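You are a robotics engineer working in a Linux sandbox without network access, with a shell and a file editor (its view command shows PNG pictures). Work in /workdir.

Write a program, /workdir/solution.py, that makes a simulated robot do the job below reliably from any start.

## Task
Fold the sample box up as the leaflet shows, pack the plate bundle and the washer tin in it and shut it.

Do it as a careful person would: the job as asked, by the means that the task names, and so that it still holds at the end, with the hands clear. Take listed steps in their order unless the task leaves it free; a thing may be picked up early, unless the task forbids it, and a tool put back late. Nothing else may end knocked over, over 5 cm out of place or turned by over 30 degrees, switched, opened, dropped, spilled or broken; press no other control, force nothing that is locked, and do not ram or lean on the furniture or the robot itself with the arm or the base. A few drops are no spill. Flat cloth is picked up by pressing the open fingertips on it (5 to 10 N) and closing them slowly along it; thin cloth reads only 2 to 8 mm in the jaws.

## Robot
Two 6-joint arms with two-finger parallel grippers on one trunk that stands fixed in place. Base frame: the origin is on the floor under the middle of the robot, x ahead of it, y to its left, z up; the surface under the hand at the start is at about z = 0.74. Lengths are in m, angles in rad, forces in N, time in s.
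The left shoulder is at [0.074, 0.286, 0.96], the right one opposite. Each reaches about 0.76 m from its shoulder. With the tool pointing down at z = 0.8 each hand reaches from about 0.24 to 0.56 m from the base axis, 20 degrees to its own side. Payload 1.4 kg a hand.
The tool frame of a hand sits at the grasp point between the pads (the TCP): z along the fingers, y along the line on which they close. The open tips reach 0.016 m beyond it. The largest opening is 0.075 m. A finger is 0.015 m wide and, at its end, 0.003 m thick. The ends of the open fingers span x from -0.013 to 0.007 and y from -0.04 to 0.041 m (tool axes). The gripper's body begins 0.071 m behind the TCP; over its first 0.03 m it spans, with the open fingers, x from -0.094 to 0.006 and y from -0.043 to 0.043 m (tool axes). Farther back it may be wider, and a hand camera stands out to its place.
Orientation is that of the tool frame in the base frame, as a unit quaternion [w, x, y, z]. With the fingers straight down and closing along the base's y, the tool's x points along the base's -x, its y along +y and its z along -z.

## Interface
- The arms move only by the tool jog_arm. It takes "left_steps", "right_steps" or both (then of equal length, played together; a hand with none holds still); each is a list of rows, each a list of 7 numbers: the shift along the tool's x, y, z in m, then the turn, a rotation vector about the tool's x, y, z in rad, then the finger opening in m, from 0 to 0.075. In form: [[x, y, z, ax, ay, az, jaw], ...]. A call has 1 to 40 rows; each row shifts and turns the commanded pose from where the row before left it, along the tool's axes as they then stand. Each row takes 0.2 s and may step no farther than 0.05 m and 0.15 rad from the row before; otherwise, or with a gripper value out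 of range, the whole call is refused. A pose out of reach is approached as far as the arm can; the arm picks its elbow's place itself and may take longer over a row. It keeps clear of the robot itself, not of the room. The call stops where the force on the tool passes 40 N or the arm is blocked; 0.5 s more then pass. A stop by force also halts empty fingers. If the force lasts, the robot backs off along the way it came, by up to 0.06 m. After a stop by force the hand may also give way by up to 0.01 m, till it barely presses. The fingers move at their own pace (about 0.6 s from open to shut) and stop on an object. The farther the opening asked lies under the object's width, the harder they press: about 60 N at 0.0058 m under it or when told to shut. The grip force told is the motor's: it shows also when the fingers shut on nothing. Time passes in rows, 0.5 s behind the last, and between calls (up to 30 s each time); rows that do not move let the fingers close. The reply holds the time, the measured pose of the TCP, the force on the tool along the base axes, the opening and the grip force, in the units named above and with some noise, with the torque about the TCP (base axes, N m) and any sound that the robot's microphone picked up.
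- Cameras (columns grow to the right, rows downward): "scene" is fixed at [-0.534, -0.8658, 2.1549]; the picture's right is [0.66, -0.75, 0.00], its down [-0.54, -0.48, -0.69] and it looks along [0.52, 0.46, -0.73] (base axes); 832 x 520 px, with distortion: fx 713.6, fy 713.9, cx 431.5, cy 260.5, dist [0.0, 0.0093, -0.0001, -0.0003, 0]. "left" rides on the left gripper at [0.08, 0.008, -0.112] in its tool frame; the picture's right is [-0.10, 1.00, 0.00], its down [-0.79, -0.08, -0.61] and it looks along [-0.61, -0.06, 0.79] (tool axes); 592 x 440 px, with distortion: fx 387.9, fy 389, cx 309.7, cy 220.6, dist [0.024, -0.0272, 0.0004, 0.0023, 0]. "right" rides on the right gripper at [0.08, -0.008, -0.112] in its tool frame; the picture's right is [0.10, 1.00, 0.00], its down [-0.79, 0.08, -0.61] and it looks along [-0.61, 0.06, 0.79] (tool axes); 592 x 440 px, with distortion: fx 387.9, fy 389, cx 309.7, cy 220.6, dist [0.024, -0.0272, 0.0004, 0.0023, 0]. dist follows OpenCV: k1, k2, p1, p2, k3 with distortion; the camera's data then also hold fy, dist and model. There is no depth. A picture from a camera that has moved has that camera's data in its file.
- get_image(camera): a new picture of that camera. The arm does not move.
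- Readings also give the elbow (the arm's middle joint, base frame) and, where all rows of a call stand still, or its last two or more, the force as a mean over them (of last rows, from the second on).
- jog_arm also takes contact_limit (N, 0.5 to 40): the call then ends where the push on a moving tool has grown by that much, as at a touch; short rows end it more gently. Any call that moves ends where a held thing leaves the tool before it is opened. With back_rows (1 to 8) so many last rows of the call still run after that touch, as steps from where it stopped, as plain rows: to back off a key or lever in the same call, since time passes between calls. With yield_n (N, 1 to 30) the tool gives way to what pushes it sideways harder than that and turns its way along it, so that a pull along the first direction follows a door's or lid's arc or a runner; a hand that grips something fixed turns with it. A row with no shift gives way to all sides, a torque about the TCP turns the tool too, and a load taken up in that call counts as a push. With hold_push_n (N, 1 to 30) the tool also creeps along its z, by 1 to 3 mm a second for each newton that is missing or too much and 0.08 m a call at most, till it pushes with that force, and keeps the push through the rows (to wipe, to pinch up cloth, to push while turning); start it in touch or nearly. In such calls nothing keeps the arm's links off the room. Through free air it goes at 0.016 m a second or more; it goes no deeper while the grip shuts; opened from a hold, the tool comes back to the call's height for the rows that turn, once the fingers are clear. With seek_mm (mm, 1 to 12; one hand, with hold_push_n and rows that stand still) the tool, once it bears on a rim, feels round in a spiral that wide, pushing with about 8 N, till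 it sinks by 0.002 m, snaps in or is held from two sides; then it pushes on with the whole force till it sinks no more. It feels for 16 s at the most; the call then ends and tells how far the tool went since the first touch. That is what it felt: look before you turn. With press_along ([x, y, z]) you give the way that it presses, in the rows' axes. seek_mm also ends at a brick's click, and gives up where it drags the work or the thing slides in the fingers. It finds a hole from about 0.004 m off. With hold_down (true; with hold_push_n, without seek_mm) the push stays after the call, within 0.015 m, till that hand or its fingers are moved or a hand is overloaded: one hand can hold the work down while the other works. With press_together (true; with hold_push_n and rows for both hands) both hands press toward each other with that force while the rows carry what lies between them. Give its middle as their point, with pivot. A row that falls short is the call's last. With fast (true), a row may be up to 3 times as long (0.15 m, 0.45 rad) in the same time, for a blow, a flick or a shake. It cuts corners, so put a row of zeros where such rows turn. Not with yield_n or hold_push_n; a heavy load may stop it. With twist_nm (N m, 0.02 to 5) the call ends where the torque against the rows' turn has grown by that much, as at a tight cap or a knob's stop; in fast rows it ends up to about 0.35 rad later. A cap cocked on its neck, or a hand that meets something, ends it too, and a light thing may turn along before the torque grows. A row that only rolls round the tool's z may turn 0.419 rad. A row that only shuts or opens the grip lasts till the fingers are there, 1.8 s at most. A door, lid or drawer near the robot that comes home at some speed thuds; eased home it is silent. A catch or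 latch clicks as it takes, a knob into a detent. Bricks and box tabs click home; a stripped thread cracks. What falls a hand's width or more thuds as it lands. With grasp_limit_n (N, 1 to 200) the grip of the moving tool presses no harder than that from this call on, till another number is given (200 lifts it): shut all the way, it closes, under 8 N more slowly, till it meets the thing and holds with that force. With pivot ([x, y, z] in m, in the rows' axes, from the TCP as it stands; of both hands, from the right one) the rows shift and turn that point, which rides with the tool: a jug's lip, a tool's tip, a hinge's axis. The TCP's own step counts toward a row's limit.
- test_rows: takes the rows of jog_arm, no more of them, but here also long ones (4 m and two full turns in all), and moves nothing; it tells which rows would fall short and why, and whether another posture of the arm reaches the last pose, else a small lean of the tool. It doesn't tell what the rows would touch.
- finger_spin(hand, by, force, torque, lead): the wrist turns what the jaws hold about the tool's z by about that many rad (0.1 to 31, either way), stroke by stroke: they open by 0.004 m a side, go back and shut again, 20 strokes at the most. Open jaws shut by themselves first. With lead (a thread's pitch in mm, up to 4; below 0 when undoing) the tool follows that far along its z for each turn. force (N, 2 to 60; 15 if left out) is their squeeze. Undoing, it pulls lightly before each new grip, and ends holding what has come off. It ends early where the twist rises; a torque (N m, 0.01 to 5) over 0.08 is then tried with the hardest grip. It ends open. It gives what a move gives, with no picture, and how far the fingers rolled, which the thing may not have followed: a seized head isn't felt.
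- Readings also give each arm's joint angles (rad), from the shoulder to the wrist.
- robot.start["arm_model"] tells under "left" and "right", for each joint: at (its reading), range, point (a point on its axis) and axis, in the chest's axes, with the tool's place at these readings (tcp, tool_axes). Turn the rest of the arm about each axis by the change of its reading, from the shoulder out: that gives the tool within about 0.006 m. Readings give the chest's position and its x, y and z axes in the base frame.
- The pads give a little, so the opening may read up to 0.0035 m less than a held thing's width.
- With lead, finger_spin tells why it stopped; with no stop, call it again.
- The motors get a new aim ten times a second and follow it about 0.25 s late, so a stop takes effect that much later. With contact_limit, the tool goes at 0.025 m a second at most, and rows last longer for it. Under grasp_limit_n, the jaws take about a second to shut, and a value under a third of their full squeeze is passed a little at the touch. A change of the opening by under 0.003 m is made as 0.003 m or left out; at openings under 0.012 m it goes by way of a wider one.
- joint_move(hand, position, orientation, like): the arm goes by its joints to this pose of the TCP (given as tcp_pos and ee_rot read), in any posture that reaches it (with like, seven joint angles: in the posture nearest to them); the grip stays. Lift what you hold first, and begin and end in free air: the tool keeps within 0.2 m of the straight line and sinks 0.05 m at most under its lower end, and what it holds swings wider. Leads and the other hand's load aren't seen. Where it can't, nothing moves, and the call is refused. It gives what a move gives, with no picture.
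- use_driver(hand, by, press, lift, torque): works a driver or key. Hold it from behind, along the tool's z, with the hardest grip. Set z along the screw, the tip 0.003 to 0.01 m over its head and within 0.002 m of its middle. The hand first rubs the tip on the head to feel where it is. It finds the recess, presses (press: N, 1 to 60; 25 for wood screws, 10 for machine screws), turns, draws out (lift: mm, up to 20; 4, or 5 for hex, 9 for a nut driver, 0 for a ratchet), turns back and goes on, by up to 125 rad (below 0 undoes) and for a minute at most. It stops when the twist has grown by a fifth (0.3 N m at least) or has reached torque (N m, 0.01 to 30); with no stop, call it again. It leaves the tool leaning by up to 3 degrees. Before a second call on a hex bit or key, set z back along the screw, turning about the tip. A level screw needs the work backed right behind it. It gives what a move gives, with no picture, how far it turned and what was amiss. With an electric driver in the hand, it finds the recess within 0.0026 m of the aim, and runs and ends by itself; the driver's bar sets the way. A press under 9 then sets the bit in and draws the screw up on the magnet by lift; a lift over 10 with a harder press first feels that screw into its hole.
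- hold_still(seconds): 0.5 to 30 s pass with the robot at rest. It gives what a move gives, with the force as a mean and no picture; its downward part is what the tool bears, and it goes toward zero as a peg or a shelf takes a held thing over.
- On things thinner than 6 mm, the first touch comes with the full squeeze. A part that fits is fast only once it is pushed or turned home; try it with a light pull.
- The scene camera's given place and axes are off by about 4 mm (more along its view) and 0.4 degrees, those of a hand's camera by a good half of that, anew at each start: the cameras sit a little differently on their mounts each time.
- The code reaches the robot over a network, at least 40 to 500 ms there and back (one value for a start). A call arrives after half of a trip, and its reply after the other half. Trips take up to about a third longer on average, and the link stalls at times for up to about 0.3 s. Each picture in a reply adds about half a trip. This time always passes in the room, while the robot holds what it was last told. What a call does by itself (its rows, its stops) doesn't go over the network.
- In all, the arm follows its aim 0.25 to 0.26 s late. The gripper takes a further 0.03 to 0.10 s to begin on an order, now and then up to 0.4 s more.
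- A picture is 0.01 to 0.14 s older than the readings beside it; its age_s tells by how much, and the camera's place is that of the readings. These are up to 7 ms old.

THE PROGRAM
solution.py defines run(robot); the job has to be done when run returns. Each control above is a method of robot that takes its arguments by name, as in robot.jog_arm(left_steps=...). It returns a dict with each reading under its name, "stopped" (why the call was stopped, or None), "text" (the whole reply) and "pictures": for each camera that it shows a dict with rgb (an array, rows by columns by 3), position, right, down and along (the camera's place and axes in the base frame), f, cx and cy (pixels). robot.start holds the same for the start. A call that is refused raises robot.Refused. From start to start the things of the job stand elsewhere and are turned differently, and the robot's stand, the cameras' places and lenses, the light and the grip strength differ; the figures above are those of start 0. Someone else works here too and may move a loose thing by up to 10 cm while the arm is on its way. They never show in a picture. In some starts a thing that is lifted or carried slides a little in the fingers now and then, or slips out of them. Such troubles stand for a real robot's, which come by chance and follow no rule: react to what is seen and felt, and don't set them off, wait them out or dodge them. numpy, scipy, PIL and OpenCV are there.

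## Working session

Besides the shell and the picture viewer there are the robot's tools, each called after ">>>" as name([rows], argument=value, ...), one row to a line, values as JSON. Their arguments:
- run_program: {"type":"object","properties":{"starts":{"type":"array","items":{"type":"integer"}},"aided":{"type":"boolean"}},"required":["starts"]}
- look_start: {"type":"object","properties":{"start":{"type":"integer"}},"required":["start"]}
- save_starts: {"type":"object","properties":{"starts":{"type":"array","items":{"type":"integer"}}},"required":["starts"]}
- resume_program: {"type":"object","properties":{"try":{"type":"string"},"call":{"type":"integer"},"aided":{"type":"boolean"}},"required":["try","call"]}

Start 0 reads:
time: 0.0
left_tcp_pos: [0.2678, 0.055, 0.953]
left_ee_rot: [0.001, 0.001, 1.0, 0.004]
left_contact_force: [0.1, -0.5, -0.1]
left_torque: [-0.01, 0.01, 0.0]
left_grip_width: 0.0751
left_finger_force: 0.1
left_joint angles: [0.775, 0.312, 0.0, 1.571, 1.264, 1.578, 0.773]
left_elbow: [0.1322, 0.2289, 1.211]
right_tcp_pos: [0.2895, -0.5641, 0.9539]
right_ee_rot: [0.004, 0.002, 1.0, -0.005]
right_contact_force: [-1.0, 0.2, -0.3]
right_torque: [-0.01, -0.03, 0.02]
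right_grip_width: 0.0751
right_finger_force: 0.0
right_joint angles: [-0.766, 0.41, 0.0, 1.431, 1.288, 1.573, -0.764]
right_elbow: [0.15, -0.3868, 1.202]
chest position: [0.0, 0.0002, 0.9598]
chest axes: [[1.0, 0.0, 0.0], [0.0, 1.0, 0.0], [0.0, 0.0, 1.0]]
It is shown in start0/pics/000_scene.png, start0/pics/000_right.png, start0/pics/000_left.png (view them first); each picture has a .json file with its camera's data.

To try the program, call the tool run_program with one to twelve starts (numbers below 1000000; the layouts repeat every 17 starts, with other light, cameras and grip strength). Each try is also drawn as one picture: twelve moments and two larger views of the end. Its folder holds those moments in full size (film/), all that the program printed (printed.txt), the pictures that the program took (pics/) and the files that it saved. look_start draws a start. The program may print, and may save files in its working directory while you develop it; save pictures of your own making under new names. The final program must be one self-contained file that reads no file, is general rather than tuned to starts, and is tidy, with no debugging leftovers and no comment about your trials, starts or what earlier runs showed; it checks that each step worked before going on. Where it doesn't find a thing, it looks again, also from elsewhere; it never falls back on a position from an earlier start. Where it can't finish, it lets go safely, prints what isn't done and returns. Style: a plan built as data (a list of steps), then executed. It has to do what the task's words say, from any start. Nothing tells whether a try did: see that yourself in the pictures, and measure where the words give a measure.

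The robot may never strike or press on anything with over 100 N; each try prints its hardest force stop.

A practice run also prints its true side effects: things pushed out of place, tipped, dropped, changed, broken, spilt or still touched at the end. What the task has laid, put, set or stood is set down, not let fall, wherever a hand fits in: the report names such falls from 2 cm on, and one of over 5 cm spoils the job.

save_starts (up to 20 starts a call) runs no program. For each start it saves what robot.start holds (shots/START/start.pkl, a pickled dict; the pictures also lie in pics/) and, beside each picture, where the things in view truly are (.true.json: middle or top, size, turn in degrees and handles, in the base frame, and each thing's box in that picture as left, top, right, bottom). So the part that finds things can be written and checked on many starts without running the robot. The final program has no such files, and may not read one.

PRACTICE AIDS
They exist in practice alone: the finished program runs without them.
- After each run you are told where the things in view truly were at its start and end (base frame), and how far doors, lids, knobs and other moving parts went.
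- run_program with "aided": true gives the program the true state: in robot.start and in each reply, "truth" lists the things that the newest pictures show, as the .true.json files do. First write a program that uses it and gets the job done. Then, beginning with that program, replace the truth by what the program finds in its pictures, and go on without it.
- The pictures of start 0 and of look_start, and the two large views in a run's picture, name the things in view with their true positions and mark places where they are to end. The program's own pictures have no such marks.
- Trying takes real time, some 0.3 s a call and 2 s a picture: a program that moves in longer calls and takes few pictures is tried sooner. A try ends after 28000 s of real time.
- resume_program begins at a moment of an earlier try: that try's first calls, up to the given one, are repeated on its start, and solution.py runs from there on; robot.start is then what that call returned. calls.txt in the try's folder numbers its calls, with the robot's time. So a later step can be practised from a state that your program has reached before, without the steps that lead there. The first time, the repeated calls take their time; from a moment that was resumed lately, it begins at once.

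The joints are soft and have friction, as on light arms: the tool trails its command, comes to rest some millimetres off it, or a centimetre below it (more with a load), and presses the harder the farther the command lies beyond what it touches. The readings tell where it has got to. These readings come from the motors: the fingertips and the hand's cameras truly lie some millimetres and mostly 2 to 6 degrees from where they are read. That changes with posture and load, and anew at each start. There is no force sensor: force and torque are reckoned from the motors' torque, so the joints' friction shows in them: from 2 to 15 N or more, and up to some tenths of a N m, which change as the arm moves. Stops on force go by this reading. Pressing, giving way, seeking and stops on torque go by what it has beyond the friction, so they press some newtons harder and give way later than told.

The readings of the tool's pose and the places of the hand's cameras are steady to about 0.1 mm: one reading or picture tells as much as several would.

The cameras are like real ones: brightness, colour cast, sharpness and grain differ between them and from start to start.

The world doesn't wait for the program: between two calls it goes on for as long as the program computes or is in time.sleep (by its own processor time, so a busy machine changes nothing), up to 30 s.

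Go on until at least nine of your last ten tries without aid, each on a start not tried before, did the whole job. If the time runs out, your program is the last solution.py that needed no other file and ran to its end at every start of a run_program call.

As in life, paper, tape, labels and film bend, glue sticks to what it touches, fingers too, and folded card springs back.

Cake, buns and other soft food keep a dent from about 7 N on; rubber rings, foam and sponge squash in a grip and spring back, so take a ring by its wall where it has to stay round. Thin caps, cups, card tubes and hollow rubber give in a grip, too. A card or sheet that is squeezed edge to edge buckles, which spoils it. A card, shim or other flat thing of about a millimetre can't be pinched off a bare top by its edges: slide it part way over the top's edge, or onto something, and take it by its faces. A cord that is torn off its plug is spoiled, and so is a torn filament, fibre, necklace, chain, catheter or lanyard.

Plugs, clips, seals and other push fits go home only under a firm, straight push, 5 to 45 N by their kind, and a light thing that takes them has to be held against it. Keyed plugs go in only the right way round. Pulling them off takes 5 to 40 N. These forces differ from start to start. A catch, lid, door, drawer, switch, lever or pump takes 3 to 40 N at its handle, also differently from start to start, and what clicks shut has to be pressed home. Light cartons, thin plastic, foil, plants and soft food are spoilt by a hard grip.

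```bash
cd /workdir; ls -laR . | head -50; cat start0/pics/*.json; nproc; free -g; python3 -V; pip list 2>/dev/null
```

```text
.:
total 16
drwxr-xr-x  4 agent agent 4096 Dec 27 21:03 .
drwxr-xr-x 22 root  root  4096 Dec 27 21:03 ..
drwxr-xr-x  2 agent agent 4096 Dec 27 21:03 pics
drwxr-xr-x  3 agent agent 4096 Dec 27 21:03 start0

./pics:
total 8
drwxr-xr-x 2 agent agent 4096 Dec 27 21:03 .
drwxr-xr-x 4 agent agent 4096 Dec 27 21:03 ..

./start0:
total 12
drwxr-xr-x 3 agent agent 4096 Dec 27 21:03 .
drwxr-xr-x 4 agent agent 4096 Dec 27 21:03 ..
drwxr-xr-x 2 agent agent 4096 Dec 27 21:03 pics

./start0/pics:
total 1372
drwxr-xr-x 2 agent agent   4096 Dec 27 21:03 .
drwxr-xr-x 3 agent agent   4096 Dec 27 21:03 ..
-rw-r--r-- 1 agent agent    273 Jan  1  1970 000_left.json
-rw-r--r-- 1 agent agent 345239 Jan  1  1970 000_left.png
-rw-r--r-- 1 agent agent    274 Jan  1  1970 000_right.json
-rw-r--r-- 1 agent agent 332626 Jan  1  1970 000_right.png
-rw-r--r-- 1 agent agent    274 Jan  1  1970 000_scene.json
-rw-r--r-- 1 agent agent 697587 Jan  1  1970 000_scene.png
{"position": [0.1882, 0.0616, 1.065], "right": [0.0981, 0.9951, 0.0109], "down": [0.786, -0.0842, 0.6124], "along": [0.6103, -0.0516, -0.7905], "f": 387.9, "cx": 309.7, "cy": 220.6, "fy": 389.0, "dist": [0.024, -0.0272, 0.0004, 0.0023, 0], "model": "radial", "age_s": 0.09}{"position": [0.209, -0.5709, 1.0659], "right": [-0.096, 0.9954, -0.0083], "down": [0.7829, 0.0807, 0.6168], "along": [0.6146, 0.0527, -0.7871], "f": 387.9, "cx": 309.7, "cy": 220.6, "fy": 389.0, "dist": [0.024, -0.0272, 0.0004, 0.0023, 0], "model": "radial", "age_s": 0.08}{"position": [-0.534, -0.8658, 2.1549], "right": [0.6625, -0.749, 0.0], "down": [-0.5433, -0.4806, -0.6884], "along": [0.5156, 0.4561, -0.7253], "f": 713.6, "cx": 431.5, "cy":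 260.5, "fy": 713.9, "dist": [0.0, 0.0093, -0.0001, -0.0003, 0], "model": "radial", "age_s": 0.081}2
               total        used        free      shared  buff/cache   available
Mem:               3           0           3           0           0           3
Swap:              0           0           0
Python 3.13.15
```

View /workdir/start0/pics/000_scene.png

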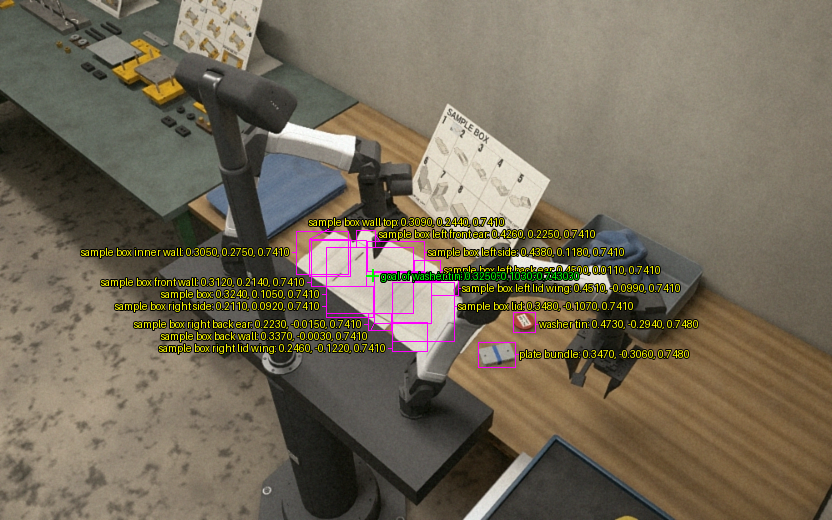

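View /workdir/start0/pics/000_right.png

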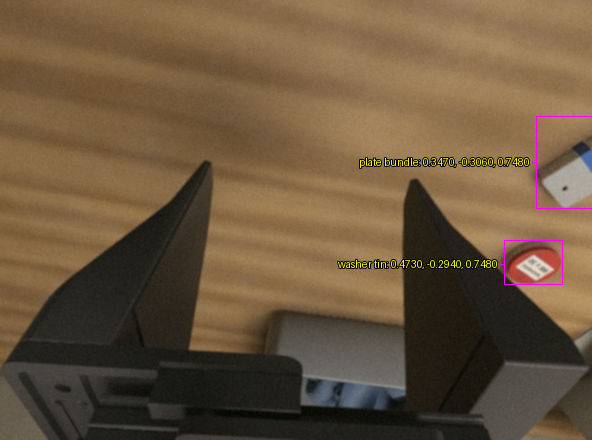

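View /workdir/start0/pics/000_left.png

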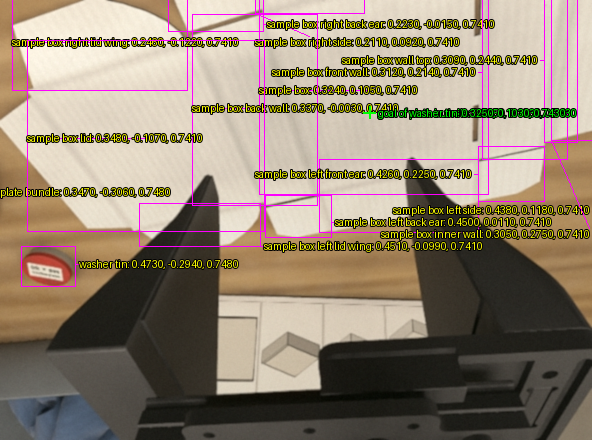

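>>> save_starts(starts=[0,1,2,3,4,5,6,7,8,9,10,11,12,13,14,15,16])

```text
shots/0: start.pkl, pics/000_scene.true.json, pics/000_right.true.json, pics/000_left.true.json
shots/1: start.pkl, pics/000_scene.true.json, pics/000_right.true.json, pics/000_left.true.json
shots/2: start.pkl, pics/000_scene.true.json, pics/000_right.true.json, pics/000_left.true.json
shots/3: start.pkl, pics/000_scene.true.json, pics/000_right.true.json, pics/000_left.true.json
shots/4: start.pkl, pics/000_scene.true.json, pics/000_right.true.json, pics/000_left.true.json
shots/5: start.pkl, pics/000_scene.true.json, pics/000_right.true.json, pics/000_left.true.json
shots/6: start.pkl, pics/000_scene.true.json, pics/000_right.true.json, pics/000_left.true.json
shots/7: start.pkl, pics/000_scene.true.json, pics/000_right.true.json, pics/000_left.true.json
shots/8: start.pkl, pics/000_scene.true.json, pics/000_right.true.json, pics/000_left.true.json
shots/9: start.pkl, pics/000_scene.true.json, pics/000_right.true.json, pics/000_left.true.json
shots/10: start.pkl, pics/000_scene.true.json, pics/000_right.true.json, pics/000_left.true.json
shots/11: start.pkl, pics/000_scene.true.json, pics/000_right.true.json, pics/000_left.true.json
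shots/12: start.pkl, pics/000_scene.true.json, pics/000_right.true.json, pics/000_left.true.json
shots/13: start.pkl, pics/000_scene.true.json, pics/000_right.true.json, pics/000_left.true.json
shots/14: start.pkl, pics/000_scene.true.json, pics/000_right.true.json, pics/000_left.true.json
shots/15: start.pkl, pics/000_scene.true.json, pics/000_right.true.json, pics/000_left.true.json
shots/16: start.pkl, pics/000_scene.true.json, pics/000_right.true.json, pics/000_left.true.json
```

```bash
cd /workdir; ls -R shots | head -40; cat shots/0/pics/*scene.true.json; python3 -c "
import numpy, scipy, cv2, PIL; print(numpy.__version__, scipy.__version__, cv2.__version__, PIL.__version__)
import matplotlib"
```

```text
shots:
0
1
10
11
12
13
14
15
16
2
3
4
5
6
7
8
9

shots/0:
pics
start.pkl

shots/0/pics:
000_left.json
000_left.png
000_left.true.json
000_right.json
000_right.png
000_right.true.json
000_scene.json
000_scene.png
000_scene.true.json

shots/1:
pics
start.pkl

shots/1/pics:
000_left.json
{"time_s": 0.0, "things": [{"name": "sample box", "centre": [0.324, 0.105, 0.741], "size": [0.173, 0.163, 0.003], "yaw": -174.0, "tilt": 0, "foot_top_z": [0.74, 0.743], "box": [326, 247, 413, 313]}, {"name": "plate bundle", "centre": [0.347, -0.306, 0.748], "size": [0.08, 0.047, 0.016], "yaw": -33.0, "tilt": 0, "foot_top_z": [0.74, 0.756], "box": [478, 342, 515, 367]}, {"name": "sample box inside", "top": [0.325, 0.103, 0.743], "size": [0.146, 0.126], "yaw": -174.0}, {"name": "washer tin", "centre": [0.473, -0.294, 0.748], "size": [0.054, 0.054, 0.016], "yaw": -116.0, "tilt": 0, "foot_top_z": [0.74, 0.756], "box": [513, 312, 535, 332]}, {"name": "sample box right side", "centre": [0.211, 0.092, 0.741], "moves": "turns", "axis": [-0.11, 0.99, 0.0], "pivot": [0.238, 0.095, 0.741], "now":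 -0.0, "shut_open": [90.0, 0.0], "box": [326, 286, 373, 317]}, {"name": "sample box right back ear", "centre": [0.223, -0.015, 0.741], "handles": [[0.23, -0.037, 0.741]], "moves": "turns", "axis": [-0.99, -0.11, 0.0], "pivot": [0.219, 0.015, 0.741], "now": 0.0, "shut_open": [90.0, 0.0], "box": [368, 313, 391, 330]}, {"name": "sample box back wall", "centre": [0.337, -0.003, 0.741], "moves": "turns", "axis": [-0.99, -0.11, 0.0], "pivot": [0.333, 0.024, 0.741], "now": -0.0, "shut_open": [90.0, 0.0], "box": [374, 272, 431, 323]}, {"name": "sample box right lid wing", "centre": [0.246, -0.122, 0.741], "handles": [[0.23, -0.137, 0.741]], "moves": "turns", "axis": [-0.11, 0.99, 0.0], "pivot": [0.267, -0.116, 0.741], "now": 0.0, "shut_open": [90.0, 0.0], "box": [392, 322, 427, 351]}, {"name": "sample box front wall", "centre": [0.312, 0.214, 0.741], "moves": "turns", "axis": [0.99, 0.11, 0.0], "pivot": [0.315, 0.186, 0.741], "now": -0.0, "shut_open": [90.0, 0.0], "box": [311, 240, 366, 286]}, {"name": "sample box lid", "centre": [0.348, -0.107, 0.741], "moves": "turns", "axis": [-0.99, -0.11, 0.0], "pivot": [0.34, -0.031, 0.741], "now": 0.0, "shut_open": [90.0, 0.0], "box": [392, 282, 454, 341]}, {"name": "sample box left side", "centre": [0.438, 0.118, 0.741], "moves": "turns", "axis": [0.11, -0.99, 0.0], "pivot": [0.41, 0.115, 0.741], "now": -0.0, "shut_open": [90.0, 0.0], "box": [367, 241, 424, 271]}, {"name": "sample box left back ear", "centre": [0.45, 0.011, 0.741], "handles": [[0.441, -0.013, 0.741]], "moves": "turns", "axis": [-0.99, -0.11, 0.0], "pivot": [0.447, 0.04, 0.741], "now": 0.0, "shut_open": [90.0, 0.0], "box": [414, 260, 440, 281]}, {"name": "sample box wall top", "centre": [0.309, 0.244, 0.741], "moves": "turns", "axis": [0.99, 0.11, 0.0], "pivot": [0.309, 0.241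, 0.741], "now": -0.0, "shut_open": [90.0, 0.0], "box": [309, 239, 350, 276]}, {"name": "sample box inner wall", "centre": [0.305, 0.275, 0.741], "handles": [[0.303, 0.294, 0.741]], "moves": "turns", "axis": [0.99, 0.11, 0.0], "pivot": [0.308, 0.248, 0.741], "now": 0.0, "shut_open": [90.0, 0.0], "box": [296, 231, 348, 274]}, {"name": "sample box left lid wing", "centre": [0.451, -0.099, 0.741], "handles": [[0.47, -0.11, 0.741]], "moves": "turns", "axis": [0.11, -0.99, 0.0], "pivot": [0.43, -0.098, 0.741], "now": 0.0, "shut_open": [90.0, 0.0], "box": [431, 280, 458, 295]}, {"name": "sample box left front ear", "centre": [0.426, 0.225, 0.741], "handles": [[0.412, 0.246, 0.741]], "moves": "turns", "axis": [0.99, 0.11, 0.0], "pivot": [0.43, 0.196, 0.741], "now": -0.0, "shut_open": [90.0, 0.0], "box": [356, 230, 375, 247]}]}2.3.5 1.16.1 4.12.0 12.3.0Traceback (most recent call last):
  File "<string>", line 3, in <module>
    import matplotlib
ModuleNotFoundError: No module named 'matplotlib'
```

```bash
cd /workdir; cat > show.py <<'E'
import json,pickle,glob
for s in range(17):
    t=json.load(open(f'shots/{s}/pics/000_scene.true.json'))['things']
    d={x['name']:x for x in t}
    st=pickle.load(open(f'shots/{s}/start.pkl','rb'))
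    print(s,[(n,d[n]['centre'],d[n]['size'],d[n]['yaw']) for n in('sample box','plate bundle','washer tin') if n in d], [n for n in d if not n.startswith('sample box') and n not in ('plate bundle','washer tin')])
    print('    ',st['left_tcp_pos'],st['right_tcp_pos'],st['pictures']['scene']['position'])
st=pickle.load(open('shots/0/start.pkl','rb'))
for k,v in st.items():
    if k!='pictures': print(k,v)
for k,v in st['pictures'].items(): print(k,{a:b for a,b in v.items() if a!='rgb'})
E
python3 show.py; cat shots/0/pics/000_left.true.json
```

```text
0 [('sample box', [0.324, 0.105, 0.741], [0.173, 0.163, 0.003], -174.0), ('plate bundle', [0.347, -0.306, 0.748], [0.08, 0.047, 0.016], -33.0), ('washer tin', [0.473, -0.294, 0.748], [0.054, 0.054, 0.016], -116.0)] []
     [0.2678, 0.055, 0.953] [0.2895, -0.5641, 0.9539] [-0.534  -0.8658  2.1549]
1 [('sample box', [0.411, 0.174, 0.741], [0.173, 0.163, 0.003], 177.0), ('plate bundle', [0.301, -0.339, 0.748], [0.08, 0.047, 0.016], 134.0), ('washer tin', [0.417, -0.276, 0.748], [0.054, 0.054, 0.016], -96.0)] []
     [0.3196, 0.0962, 0.9529] [0.3169, -0.5397, 0.9533] [0.0195 0.6166 1.4636]
2 [('sample box', [0.455, 0.213, 0.741], [0.173, 0.163, 0.003], -158.0), ('plate bundle', [0.398, -0.156, 0.748], [0.08, 0.047, 0.016], -54.0), ('washer tin', [0.525, -0.202, 0.748], [0.054, 0.054, 0.016], -101.0)] []
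     [0.3329, 0.2147, 0.9519] [0.2769, -0.4366, 0.9939] [ 0.4421 -0.7676  1.4477]
3 [('sample box', [0.407, -0.065, 0.741], [0.173, 0.163, 0.003], 42.0), ('plate bundle', [0.365, -0.323, 0.748], [0.08, 0.047, 0.016], 16.0), ('washer tin', [0.517, -0.332, 0.748], [0.054, 0.054, 0.016], -102.0)] ['folded work shirt', 'top tool cabinet drawer', 'second tool cabinet drawer']
     [0.3069, 0.3781, 0.9501] [0.2231, -0.6093, 0.9551] [0.0076 0.3965 1.6439]
4 [('sample box', [0.444, 0.135, 0.741], [0.173, 0.163, 0.003], 153.0), ('plate bundle', [0.378, -0.208, 0.748], [0.08, 0.047, 0.016], 41.0), ('washer tin', [0.493, -0.244, 0.748], [0.054, 0.054, 0.016], -82.0)] ['ear defenders', 'folded work shirt', 'safety goggles', 'top tool cabinet drawer']
     [0.2749, 0.44, 0.9908] [0.2464, -0.4842, 0.9981] [0.4582 0.7449 1.4543]
5 [('sample box', [0.5, 0.2, 0.741], [0.173, 0.163, 0.003], 161.0), ('plate bundle', [0.408, -0.218, 0.748], [0.08, 0.047, 0.016], 44.0), ('washer tin', [0.5, -0.203, 0.748], [0.054, 0.054, 0.016], -92.0)] ['ear defenders']
     [0.3588, 0.169, 0.9539] [0.262, -0.4686, 1.0214] [0.0141 0.6782 1.3635]
6 [('sample box', [0.387, 0.093, 0.741], [0.173, 0.163, 0.003], 145.0), ('plate bundle', [0.295, -0.389, 0.748], [0.08, 0.047, 0.016], 17.0), ('washer tin', [0.393, -0.365, 0.748], [0.054, 0.054, 0.016], -52.0)] ['folded work shirt']
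     [0.2945, 0.4082, 0.9505] [0.3122, -0.2466, 1.0132] [-0.7454  2.1478  2.3051]
7 [('sample box', [0.271, 0.124, 0.741], [0.173, 0.163, 0.003], -152.0), ('plate bundle', [0.288, -0.235, 0.748], [0.08, 0.047, 0.016], -9.0), ('washer tin', [0.407, -0.251, 0.748], [0.054, 0.054, 0.016], -107.0)] []
     [0.305, 0.1339, 1.0026] [0.29, -0.1656, 0.9828] [0.2184 0.7599 1.3699]
8 [('sample box', [0.358, 0.105, 0.741], [0.173, 0.163, 0.003], 162.0), ('plate bundle', [0.372, -0.386, 0.748], [0.08, 0.047, 0.016], 29.0), ('washer tin', [0.518, -0.299, 0.748], [0.054, 0.054, 0.016], -108.0)] []
     [0.2691, 0.0444, 0.9532] [0.2289, -0.5027, 0.9813] [0.2369 0.4636 1.6081]
9 [('sample box', [0.492, 0.219, 0.741], [0.173, 0.163, 0.003], 170.0), ('plate bundle', [0.5, -0.188, 0.748], [0.08, 0.047, 0.016], -80.0), ('washer tin', [0.625, -0.223, 0.748], [0.054, 0.054, 0.016], -94.0)] ['folded work shirt']
     [0.3044, 0.5477, 0.9543] [0.3478, -0.5016, 0.9532] [ 0.0307 -0.3903  1.7112]
10 [('sample box', [0.502, 0.142, 0.741], [0.173, 0.163, 0.003], 145.0), ('plate bundle', [0.371, -0.331, 0.748], [0.08, 0.047, 0.016], 156.0), ('washer tin', [0.507, -0.264, 0.748], [0.054, 0.054, 0.016], -81.0)] ['ear defenders', 'folded work shirt', 'top tool cabinet drawer', 'safety goggles']
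     [0.2854, 0.4276, 0.9882] [0.2875, -0.5696, 0.9536] [0.3711 0.7259 1.475 ]
11 [('sample box', [0.434, 0.087, 0.741], [0.173, 0.163, 0.003], -180.0), ('plate bundle', [0.375, -0.301, 0.748], [0.08, 0.047, 0.016], -54.0), ('washer tin', [0.567, -0.323, 0.748], [0.054, 0.054, 0.016], -119.0)] ['folded work shirt', 'top tool cabinet drawer', 'second tool cabinet drawer']
     [0.2827, 0.4279, 0.9886] [0.2341, -0.4969, 0.9791] [ 0.3847 -0.8171  1.4531]
12 [('sample box', [0.48, 0.096, 0.741], [0.173, 0.163, 0.003], 176.0), ('plate bundle', [0.396, -0.318, 0.748], [0.08, 0.047, 0.016], -71.0), ('washer tin', [0.573, -0.367, 0.748], [0.054, 0.054, 0.016], -72.0)] ['folded work shirt', 'ear defenders', 'safety goggles', 'top tool cabinet drawer']
     [0.2966, 0.4077, 0.9881] [0.2635, -0.5855, 0.9538] [-1.0675  1.1667  1.9878]
13 [('sample box', [0.513, 0.202, 0.741], [0.173, 0.163, 0.003], 162.0), ('plate bundle', [0.499, -0.233, 0.748], [0.08, 0.047, 0.016], 55.0), ('washer tin', [0.631, -0.16, 0.748], [0.054, 0.054, 0.016], -94.0)] []
     [0.3315, 0.2141, 0.9748] [0.3447, -0.5048, 0.9531] [ 0.3163 -0.6961  1.5631]
14 [('sample box', [0.487, 0.222, 0.741], [0.173, 0.163, 0.003], 161.0), ('plate bundle', [0.425, -0.236, 0.748], [0.08, 0.047, 0.016], 11.0), ('washer tin', [0.516, -0.222, 0.748], [0.054, 0.054, 0.016], -92.0)] ['folded work shirt']
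     [0.3287, 0.524, 0.9526] [0.3617, -0.1596, 0.9523] [-0.208   2.3922  2.2936]
15 [('sample box', [0.326, 0.072, 0.741], [0.173, 0.163, 0.003], -3.0), ('plate bundle', [0.261, -0.228, 0.748], [0.08, 0.047, 0.016], -57.0), ('washer tin', [0.406, -0.211, 0.748], [0.054, 0.054, 0.016], -77.0)] ['folding leaflet']
     [0.3257, 0.083, 0.9532] [0.3177, -0.234, 0.9534] [0.1613 0.7443 1.4131]
16 [('sample box', [0.391, 0.214, 0.741], [0.173, 0.163, 0.003], 158.0), ('plate bundle', [0.325, -0.231, 0.748], [0.08, 0.047, 0.016], 177.0), ('washer tin', [0.478, -0.208, 0.748], [0.054, 0.054, 0.016], -114.0)] []
     [0.3424, 0.1989, 0.9524] [0.268, -0.0576, 1.0035] [ 0.1357 -0.6554  1.3595]
stopped None
text time: 0.0
left_tcp_pos: [0.2678, 0.055, 0.953]
left_ee_rot: [0.001, 0.001, 1.0, 0.004]
left_contact_force: [0.1, -0.5, -0.1]
left_torque: [-0.01, 0.01, 0.0]
left_grip_width: 0.0751
left_finger_force: 0.1
left_joint angles: [0.775, 0.312, 0.0, 1.571, 1.264, 1.578, 0.773]
left_elbow: [0.1322, 0.2289, 1.211]
right_tcp_pos: [0.2895, -0.5641, 0.9539]
right_ee_rot: [0.004, 0.002, 1.0, -0.005]
right_contact_force: [-1.0, 0.2, -0.3]
right_torque: [-0.01, -0.03, 0.02]
right_grip_width: 0.0751
right_finger_force: 0.0
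right_joint angles: [-0.766, 0.41, 0.0, 1.431, 1.288, 1.573, -0.764]
right_elbow: [0.15, -0.3868, 1.202]
chest position: [0.0, 0.0002, 0.9598]
chest axes: [[1.0, 0.0, 0.0], [0.0, 1.0, 0.0], [0.0, 0.0, 1.0]]
time 0.0
left_tcp_pos [0.2678, 0.055, 0.953]
left_ee_rot [0.001, 0.001, 1.0, 0.004]
left_contact_force [0.1, -0.5, -0.1]
left_torque [-0.01, 0.01, 0.0]
left_grip_width 0.0751
left_finger_force 0.1
left_joint angles [0.775, 0.312, 0.0, 1.571, 1.264, 1.578, 0.773]
left_elbow [0.1322, 0.2289, 1.211]
right_tcp_pos [0.2895, -0.5641, 0.9539]
right_ee_rot [0.004, 0.002, 1.0, -0.005]
right_contact_force [-1.0, 0.2, -0.3]
right_torque [-0.01, -0.03, 0.02]
right_grip_width 0.0751
right_finger_force 0.0
right_joint angles [-0.766, 0.41, 0.0, 1.431, 1.288, 1.573, -0.764]
right_elbow [0.15, -0.3868, 1.202]
chest position [0.0, 0.0002, 0.9598]
chest axes [[1.0, 0.0, 0.0], [0.0, 1.0, 0.0], [0.0, 0.0, 1.0]]
arm_model {'left': {'at': [0.77562, 0.31189, 0.0, 1.57027, 1.26414, 1.57813, 0.77353], 'range': [[-2.58309, 3.01942], [-1.53589, 2.05949], [0.0, 0.0], [0.03491, 3.05433], [-1.53589, 1.53589], [0.03491, 3.10669], [-2.05949, 2.05949]], 'point': [[0.06, 0.3, -0.0409], [0.0743, 0.286, 0.0], [0.0743, 0.286, 0.0], [0.1321, 0.2293, 0.2513], [0.3117, 0.0531, 0.2333], [0.3397, 0.0257, 0.1591], [0.3116, 0.0537, 0.124]], 'axis': [[0.0, 0.0, -1.0], [0.7002, 0.714, 0.0], [0.0, 0.0, 0.0], [0.7002, 0.714, 0.0], [0.7002, 0.714, 0.0], [0.714, -0.7002, -0.0047], [-0.0018, -0.0086, 1.0]], 'slides': [False, False, False, False, False, False, False], 'tcp': [0.2678, 0.0549, -0.007], 'tool_axes': [[-1.0, 0.0021, -0.0018], [0.0021, 1.0, 0.0086], [0.0018, 0.0086, -1.0]]}, 'right': {'at': [-0.7669, 0.41033, 0.0, 1.431, 1.28788, 1.57341, -0.76393], 'range': [[-2.58309, 3.01942], [-1.53589, 2.05949], [0.0,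 0.0], [0.03491, 3.05433], [-1.53589, 1.53589], [0.03491, 3.10669], [-2.05949, 2.05949]], 'point': [[0.06, -0.3, -0.0409], [0.0744, -0.3139, 0.0], [0.0744, -0.3139, 0.0], [0.1503, -0.3869, 0.2421], [0.3318, -0.5619, 0.2344], [0.3609, -0.5899, 0.1609], [0.3327, -0.5629, 0.1251]], 'axis': [[0.0, 0.0, 1.0], [0.6938, 0.7201, 0.0], [0.0, 0.0, 0.0], [0.6938, 0.7201, 0.0], [0.6938, 0.7201, 0.0], [-0.7201, 0.6938, -0.0124], [0.0071, -0.0105, -0.9999]], 'slides': [False, False, False, False, False, False, False], 'tcp': [0.2896, -0.5641, -0.0062], 'tool_axes': [[-1.0, 0.0029, -0.0072], [0.003, 0.9999, -0.0104], [0.0071, -0.0105, -0.9999]]}}
scene {'position': array([-0.534 , -0.8658,  2.1549]), 'right': array([ 0.6625, -0.749 ,  0.    ]), 'down': array([-0.5433, -0.4806, -0.6884]), 'along': array([ 0.5156,  0.4561, -0.7253]), 'f': 713.6, 'cx': 431.5, 'cy': 260.5, 'fy': 713.9, 'dist': array([ 0.    ,  0.0093, -0.0001, -0.0003,  0.    ]), 'model': 'radial', 'age_s': 0.081}
right {'position': array([ 0.209 , -0.5709,  1.0659]), 'right': array([-0.096 ,  0.9954, -0.0083]), 'down': array([0.7829, 0.0807, 0.6168]), 'along': array([ 0.6146,  0.0527, -0.7871]), 'f': 387.9, 'cx': 309.7, 'cy': 220.6, 'fy': 389.0, 'dist': array([ 0.024 , -0.0272,  0.0004,  0.0023,  0.    ]), 'model': 'radial', 'age_s': 0.08}
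left {'position': array([0.1882, 0.0616, 1.065 ]), 'right': array([0.0981, 0.9951, 0.0109]), 'down': array([ 0.786 , -0.0842,  0.6124]), 'along': array([ 0.6103, -0.0516, -0.7905]), 'f': 387.9, 'cx': 309.7, 'cy': 220.6, 'fy': 389.0, 'dist': array([ 0.024 , -0.0272,  0.0004,  0.0023,  0.    ]), 'model': 'radial', 'age_s': 0.09}
{"time_s": 0.0, "things": [{"name": "sample box", "centre": [0.324, 0.105, 0.741], "size": [0.173, 0.163, 0.003], "yaw": -174.0, "tilt": 0, "foot_top_z": [0.74, 0.743], "box": [259, -18, 488, 194]}, {"name": "plate bundle", "centre": [0.347, -0.306, 0.748], "size": [0.08, 0.047, 0.016], "yaw": -33.0, "tilt": 0, "foot_top_z": [0.74, 0.756], "box": [-4, 187, -3, 212]}, {"name": "sample box inside", "top": [0.325, 0.103, 0.743], "size": [0.146, 0.126], "yaw": -174.0}, {"name": "washer tin", "centre": [0.473, -0.294, 0.748], "size": [0.054, 0.054, 0.016], "yaw": -116.0, "tilt": 0, "foot_top_z": [0.74, 0.756], "box": [21, 246, 75, 286]}, {"name": "sample box right side", "centre": [0.211, 0.092, 0.741], "moves": "turns", "axis": [-0.11, 0.99, 0.0], "pivot": [0.238, 0.095, 0.741], "now": -0.0, "shut_open": [90.0, 0.0], "box": [255, -17, 364, 13]}, {"name": "sample box right back ear", "centre": [0.223, -0.015, 0.741], "handles": [[0.23, -0.037, 0.741]], "moves": "turns", "axis": [-0.99, -0.11, 0.0], "pivot": [0.219, 0.015, 0.741], "now": 0.0, "shut_open": [90.0, 0.0], "box": [168, -17, 263, 31]}, {"name": "sample box back wall", "centre": [0.337, -0.003, 0.741], "moves": "turns", "axis": [-0.99, -0.11, 0.0], "pivot": [0.333, 0.024, 0.741], "now": -0.0, "shut_open": [90.0, 0.0], "box": [192, 14, 317, 205]}, {"name": "sample box right lid wing", "centre": [0.246, -0.122, 0.741], "handles": [[0.23, -0.137, 0.741]], "moves": "turns", "axis": [-0.11, 0.99, 0.0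], "pivot": [0.267, -0.116, 0.741], "now": 0.0, "shut_open": [90.0, 0.0], "box": [12, -4, 187, 90]}, {"name": "sample box front wall", "centre": [0.312, 0.214, 0.741], "moves": "turns", "axis": [0.99, 0.11, 0.0], "pivot": [0.315, 0.186, 0.741], "now": -0.0, "shut_open": [90.0, 0.0], "box": [482, -18, 567, 159]}, {"name": "sample box lid", "centre": [0.348, -0.107, 0.741], "moves": "turns", "axis": [-0.99, -0.11, 0.0], "pivot": [0.34, -0.031, 0.741], "now": 0.0, "shut_open": [90.0, 0.0], "box": [27, 40, 264, 231]}, {"name": "sample box left side", "centre": [0.438, 0.118, 0.741], "moves": "turns", "axis": [0.11, -0.99, 0.0], "pivot": [0.41, 0.115, 0.741], "now": -0.0, "shut_open": [90.0, 0.0], "box": [319, 159, 478, 232]}, {"name": "sample box left back ear", "centre": [0.45, 0.011, 0.741], "handles": [[0.441, -0.013, 0.741]], "moves": "turns", "axis": [-0.99, -0.11, 0.0], "pivot": [0.447, 0.04, 0.741], "now": 0.0, "shut_open": [90.0, 0.0], "box": [265, 195, 331, 237]}, {"name": "sample box wall top", "centre": [0.309, 0.244, 0.741], "moves": "turns", "axis": [0.99, 0.11, 0.0], "pivot": [0.309, 0.241, 0.741], "now": -0.0, "shut_open": [90.0, 0.0], "box": [544, -17, 577, 142]}, {"name": "sample box inner wall", "centre": [0.305, 0.275, 0.741], "handles": [[0.303, 0.294, 0.741]], "moves": "turns", "axis": [0.99, 0.11, 0.0], "pivot": [0.308, 0.248, 0.741], "now": 0.0, "shut_open": [90.0, 0.0], "box": [551, -17, 627, 140]}, {"name": "sample box left lid wing", "centre": [0.451, -0.099, 0.741], "handles": [[0.47, -0.11, 0.741]], "moves": "turns", "axis": [0.11, -0.99, 0.0], "pivot": [0.43, -0.098, 0.741], "now": 0.0, "shut_open": [90.0, 0.0], "box": [139, 203, 260, 246]}, {"name": "sample box left front ear", "centre": [0.426, 0.225, 0.741], "handles": [[0.412, 0.246, 0.741]],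 "moves": "turns", "axis": [0.99, 0.11, 0.0], "pivot": [0.43, 0.196, 0.741], "now": -0.0, "shut_open": [90.0, 0.0], "box": [478, 146, 544, 201]}]}
```

View /workdir/shots/0/pics/000_scene.png

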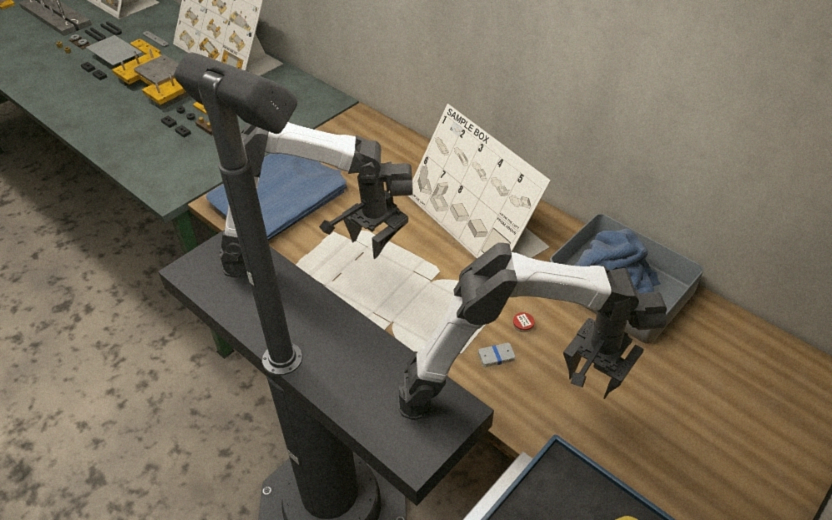

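View /workdir/shots/0/pics/000_left.png

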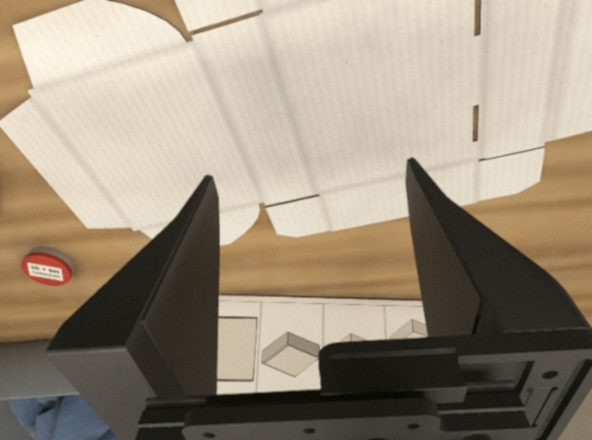

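```bash
cd /workdir; mkdir -p v; python3 -c "
from PIL import Image
for k,ss in enumerate([range(1,7),range(7,13),range(13,17)]):
    im=Image.new('RGB',(832*2,520*3))
    for i,s in enumerate(ss):
        im.paste(Image.open(f'shots/{s}/pics/000_scene.png'),(832*(i%2),520*(i//2)))
    im.save(f'v/scenes{k}.png')
"; cat shots/3/pics/000_scene.true.json
```

```text
{"time_s": 0.0, "things": [{"name": "sample box", "centre": [0.407, -0.065, 0.741], "size": [0.173, 0.163, 0.003], "yaw": 42.0, "tilt": 0, "foot_top_z": [0.74, 0.743], "box": [371, 293, 492, 384]}, {"name": "plate bundle", "centre": [0.365, -0.323, 0.748], "size": [0.08, 0.047, 0.016], "yaw": 16.0, "tilt": 0, "foot_top_z": [0.74, 0.756], "box": [527, 233, 582, 273]}, {"name": "sample box inside", "top": [0.406, -0.063, 0.743], "size": [0.146, 0.126], "yaw": 42.0}, {"name": "washer tin", "centre": [0.517, -0.332, 0.748], "size": [0.054, 0.054, 0.016], "yaw": -102.0, "tilt": 0, "foot_top_z": [0.74, 0.756], "box": [472, 192, 502, 220]}, {"name": "folded work shirt", "centre": [0.44, 0.496, 0.769], "size": [0.286, 0.372, 0.02], "yaw": -89.0, "tilt": 0, "foot_top_z": [0.76, 0.779], "box": [-3, 469, 111, 531]}, {"name": "folded work shirt", "centre": [0.457, 0.501, 0.749], "size": [0.286, 0.372, 0.02], "yaw": -91.0, "tilt": 0, "foot_top_z": [0.736, 0.762]}, {"name": "sample box right lid wing", "centre": [0.337, 0.165, 0.741], "handles": [[0.341, 0.187, 0.741]], "moves": "turns", "axis": [0.68, -0.74, 0.0], "pivot": [0.324, 0.148, 0.741], "now": 0.0, "shut_open": [90.0, 0.0], "box": [331, 490, 352, 515]}, {"name": "sample box lid flap", "centre": [0.196, 0.166, 0.741], "handles": [[0.185, 0.178, 0.741]], "moves": "turns", "axis": [0.74, 0.68, 0.0], "pivot": [0.212, 0.149, 0.741], "now": 0.0, "shut_open": [90.0, 0.0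]}, {"name": "sample box lid", "centre": [0.263, 0.093, 0.741], "moves": "turns", "axis": [0.74, 0.68, 0.0], "pivot": [0.315, 0.036, 0.741], "now": -0.0, "shut_open": [90.0, 0.0], "box": [372, 418, 497, 529]}, {"name": "sample box right back ear", "centre": [0.419, 0.092, 0.741], "handles": [[0.4, 0.106, 0.741]], "moves": "turns", "axis": [0.74, 0.68, 0.0], "pivot": [0.439, 0.071, 0.741], "now": 0.0, "shut_open": [90.0, 0.0], "box": [334, 381, 370, 416]}, {"name": "top tool cabinet drawer", "centre": [-0.15, -0.767, 0.872], "handles": [[-0.15, -0.604, 0.912]], "moves": "slides", "axis": [0.0, 1.0, 0.0], "now": 0.0, "shut_open": [0.0, 0.375], "box": [818, 145, 865, 216]}, {"name": "sample box back wall", "centre": [0.333, 0.016, 0.741], "moves": "turns", "axis": [0.74, 0.68, 0.0], "pivot": [0.352, -0.004, 0.741], "now": -0.0, "shut_open": [90.0, 0.0], "box": [370, 383, 495, 419]}, {"name": "sample box left lid wing", "centre": [0.185, 0.025, 0.741], "handles": [[0.163, 0.023, 0.741]], "moves": "turns", "axis": [-0.68, 0.74, 0.0], "pivot": [0.203, 0.037, 0.741], "now": 0.0, "shut_open": [90.0, 0.0], "box": [492, 422, 527, 487]}, {"name": "second tool cabinet drawer", "centre": [-0.15, -0.767, 0.779], "handles": [[-0.15, -0.604, 0.819]], "moves": "slides", "axis": [0.0, 1.0, 0.0], "now": 0.0, "shut_open": [0.0, 0.375], "box": [810, 193, 865, 269]}]}
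```

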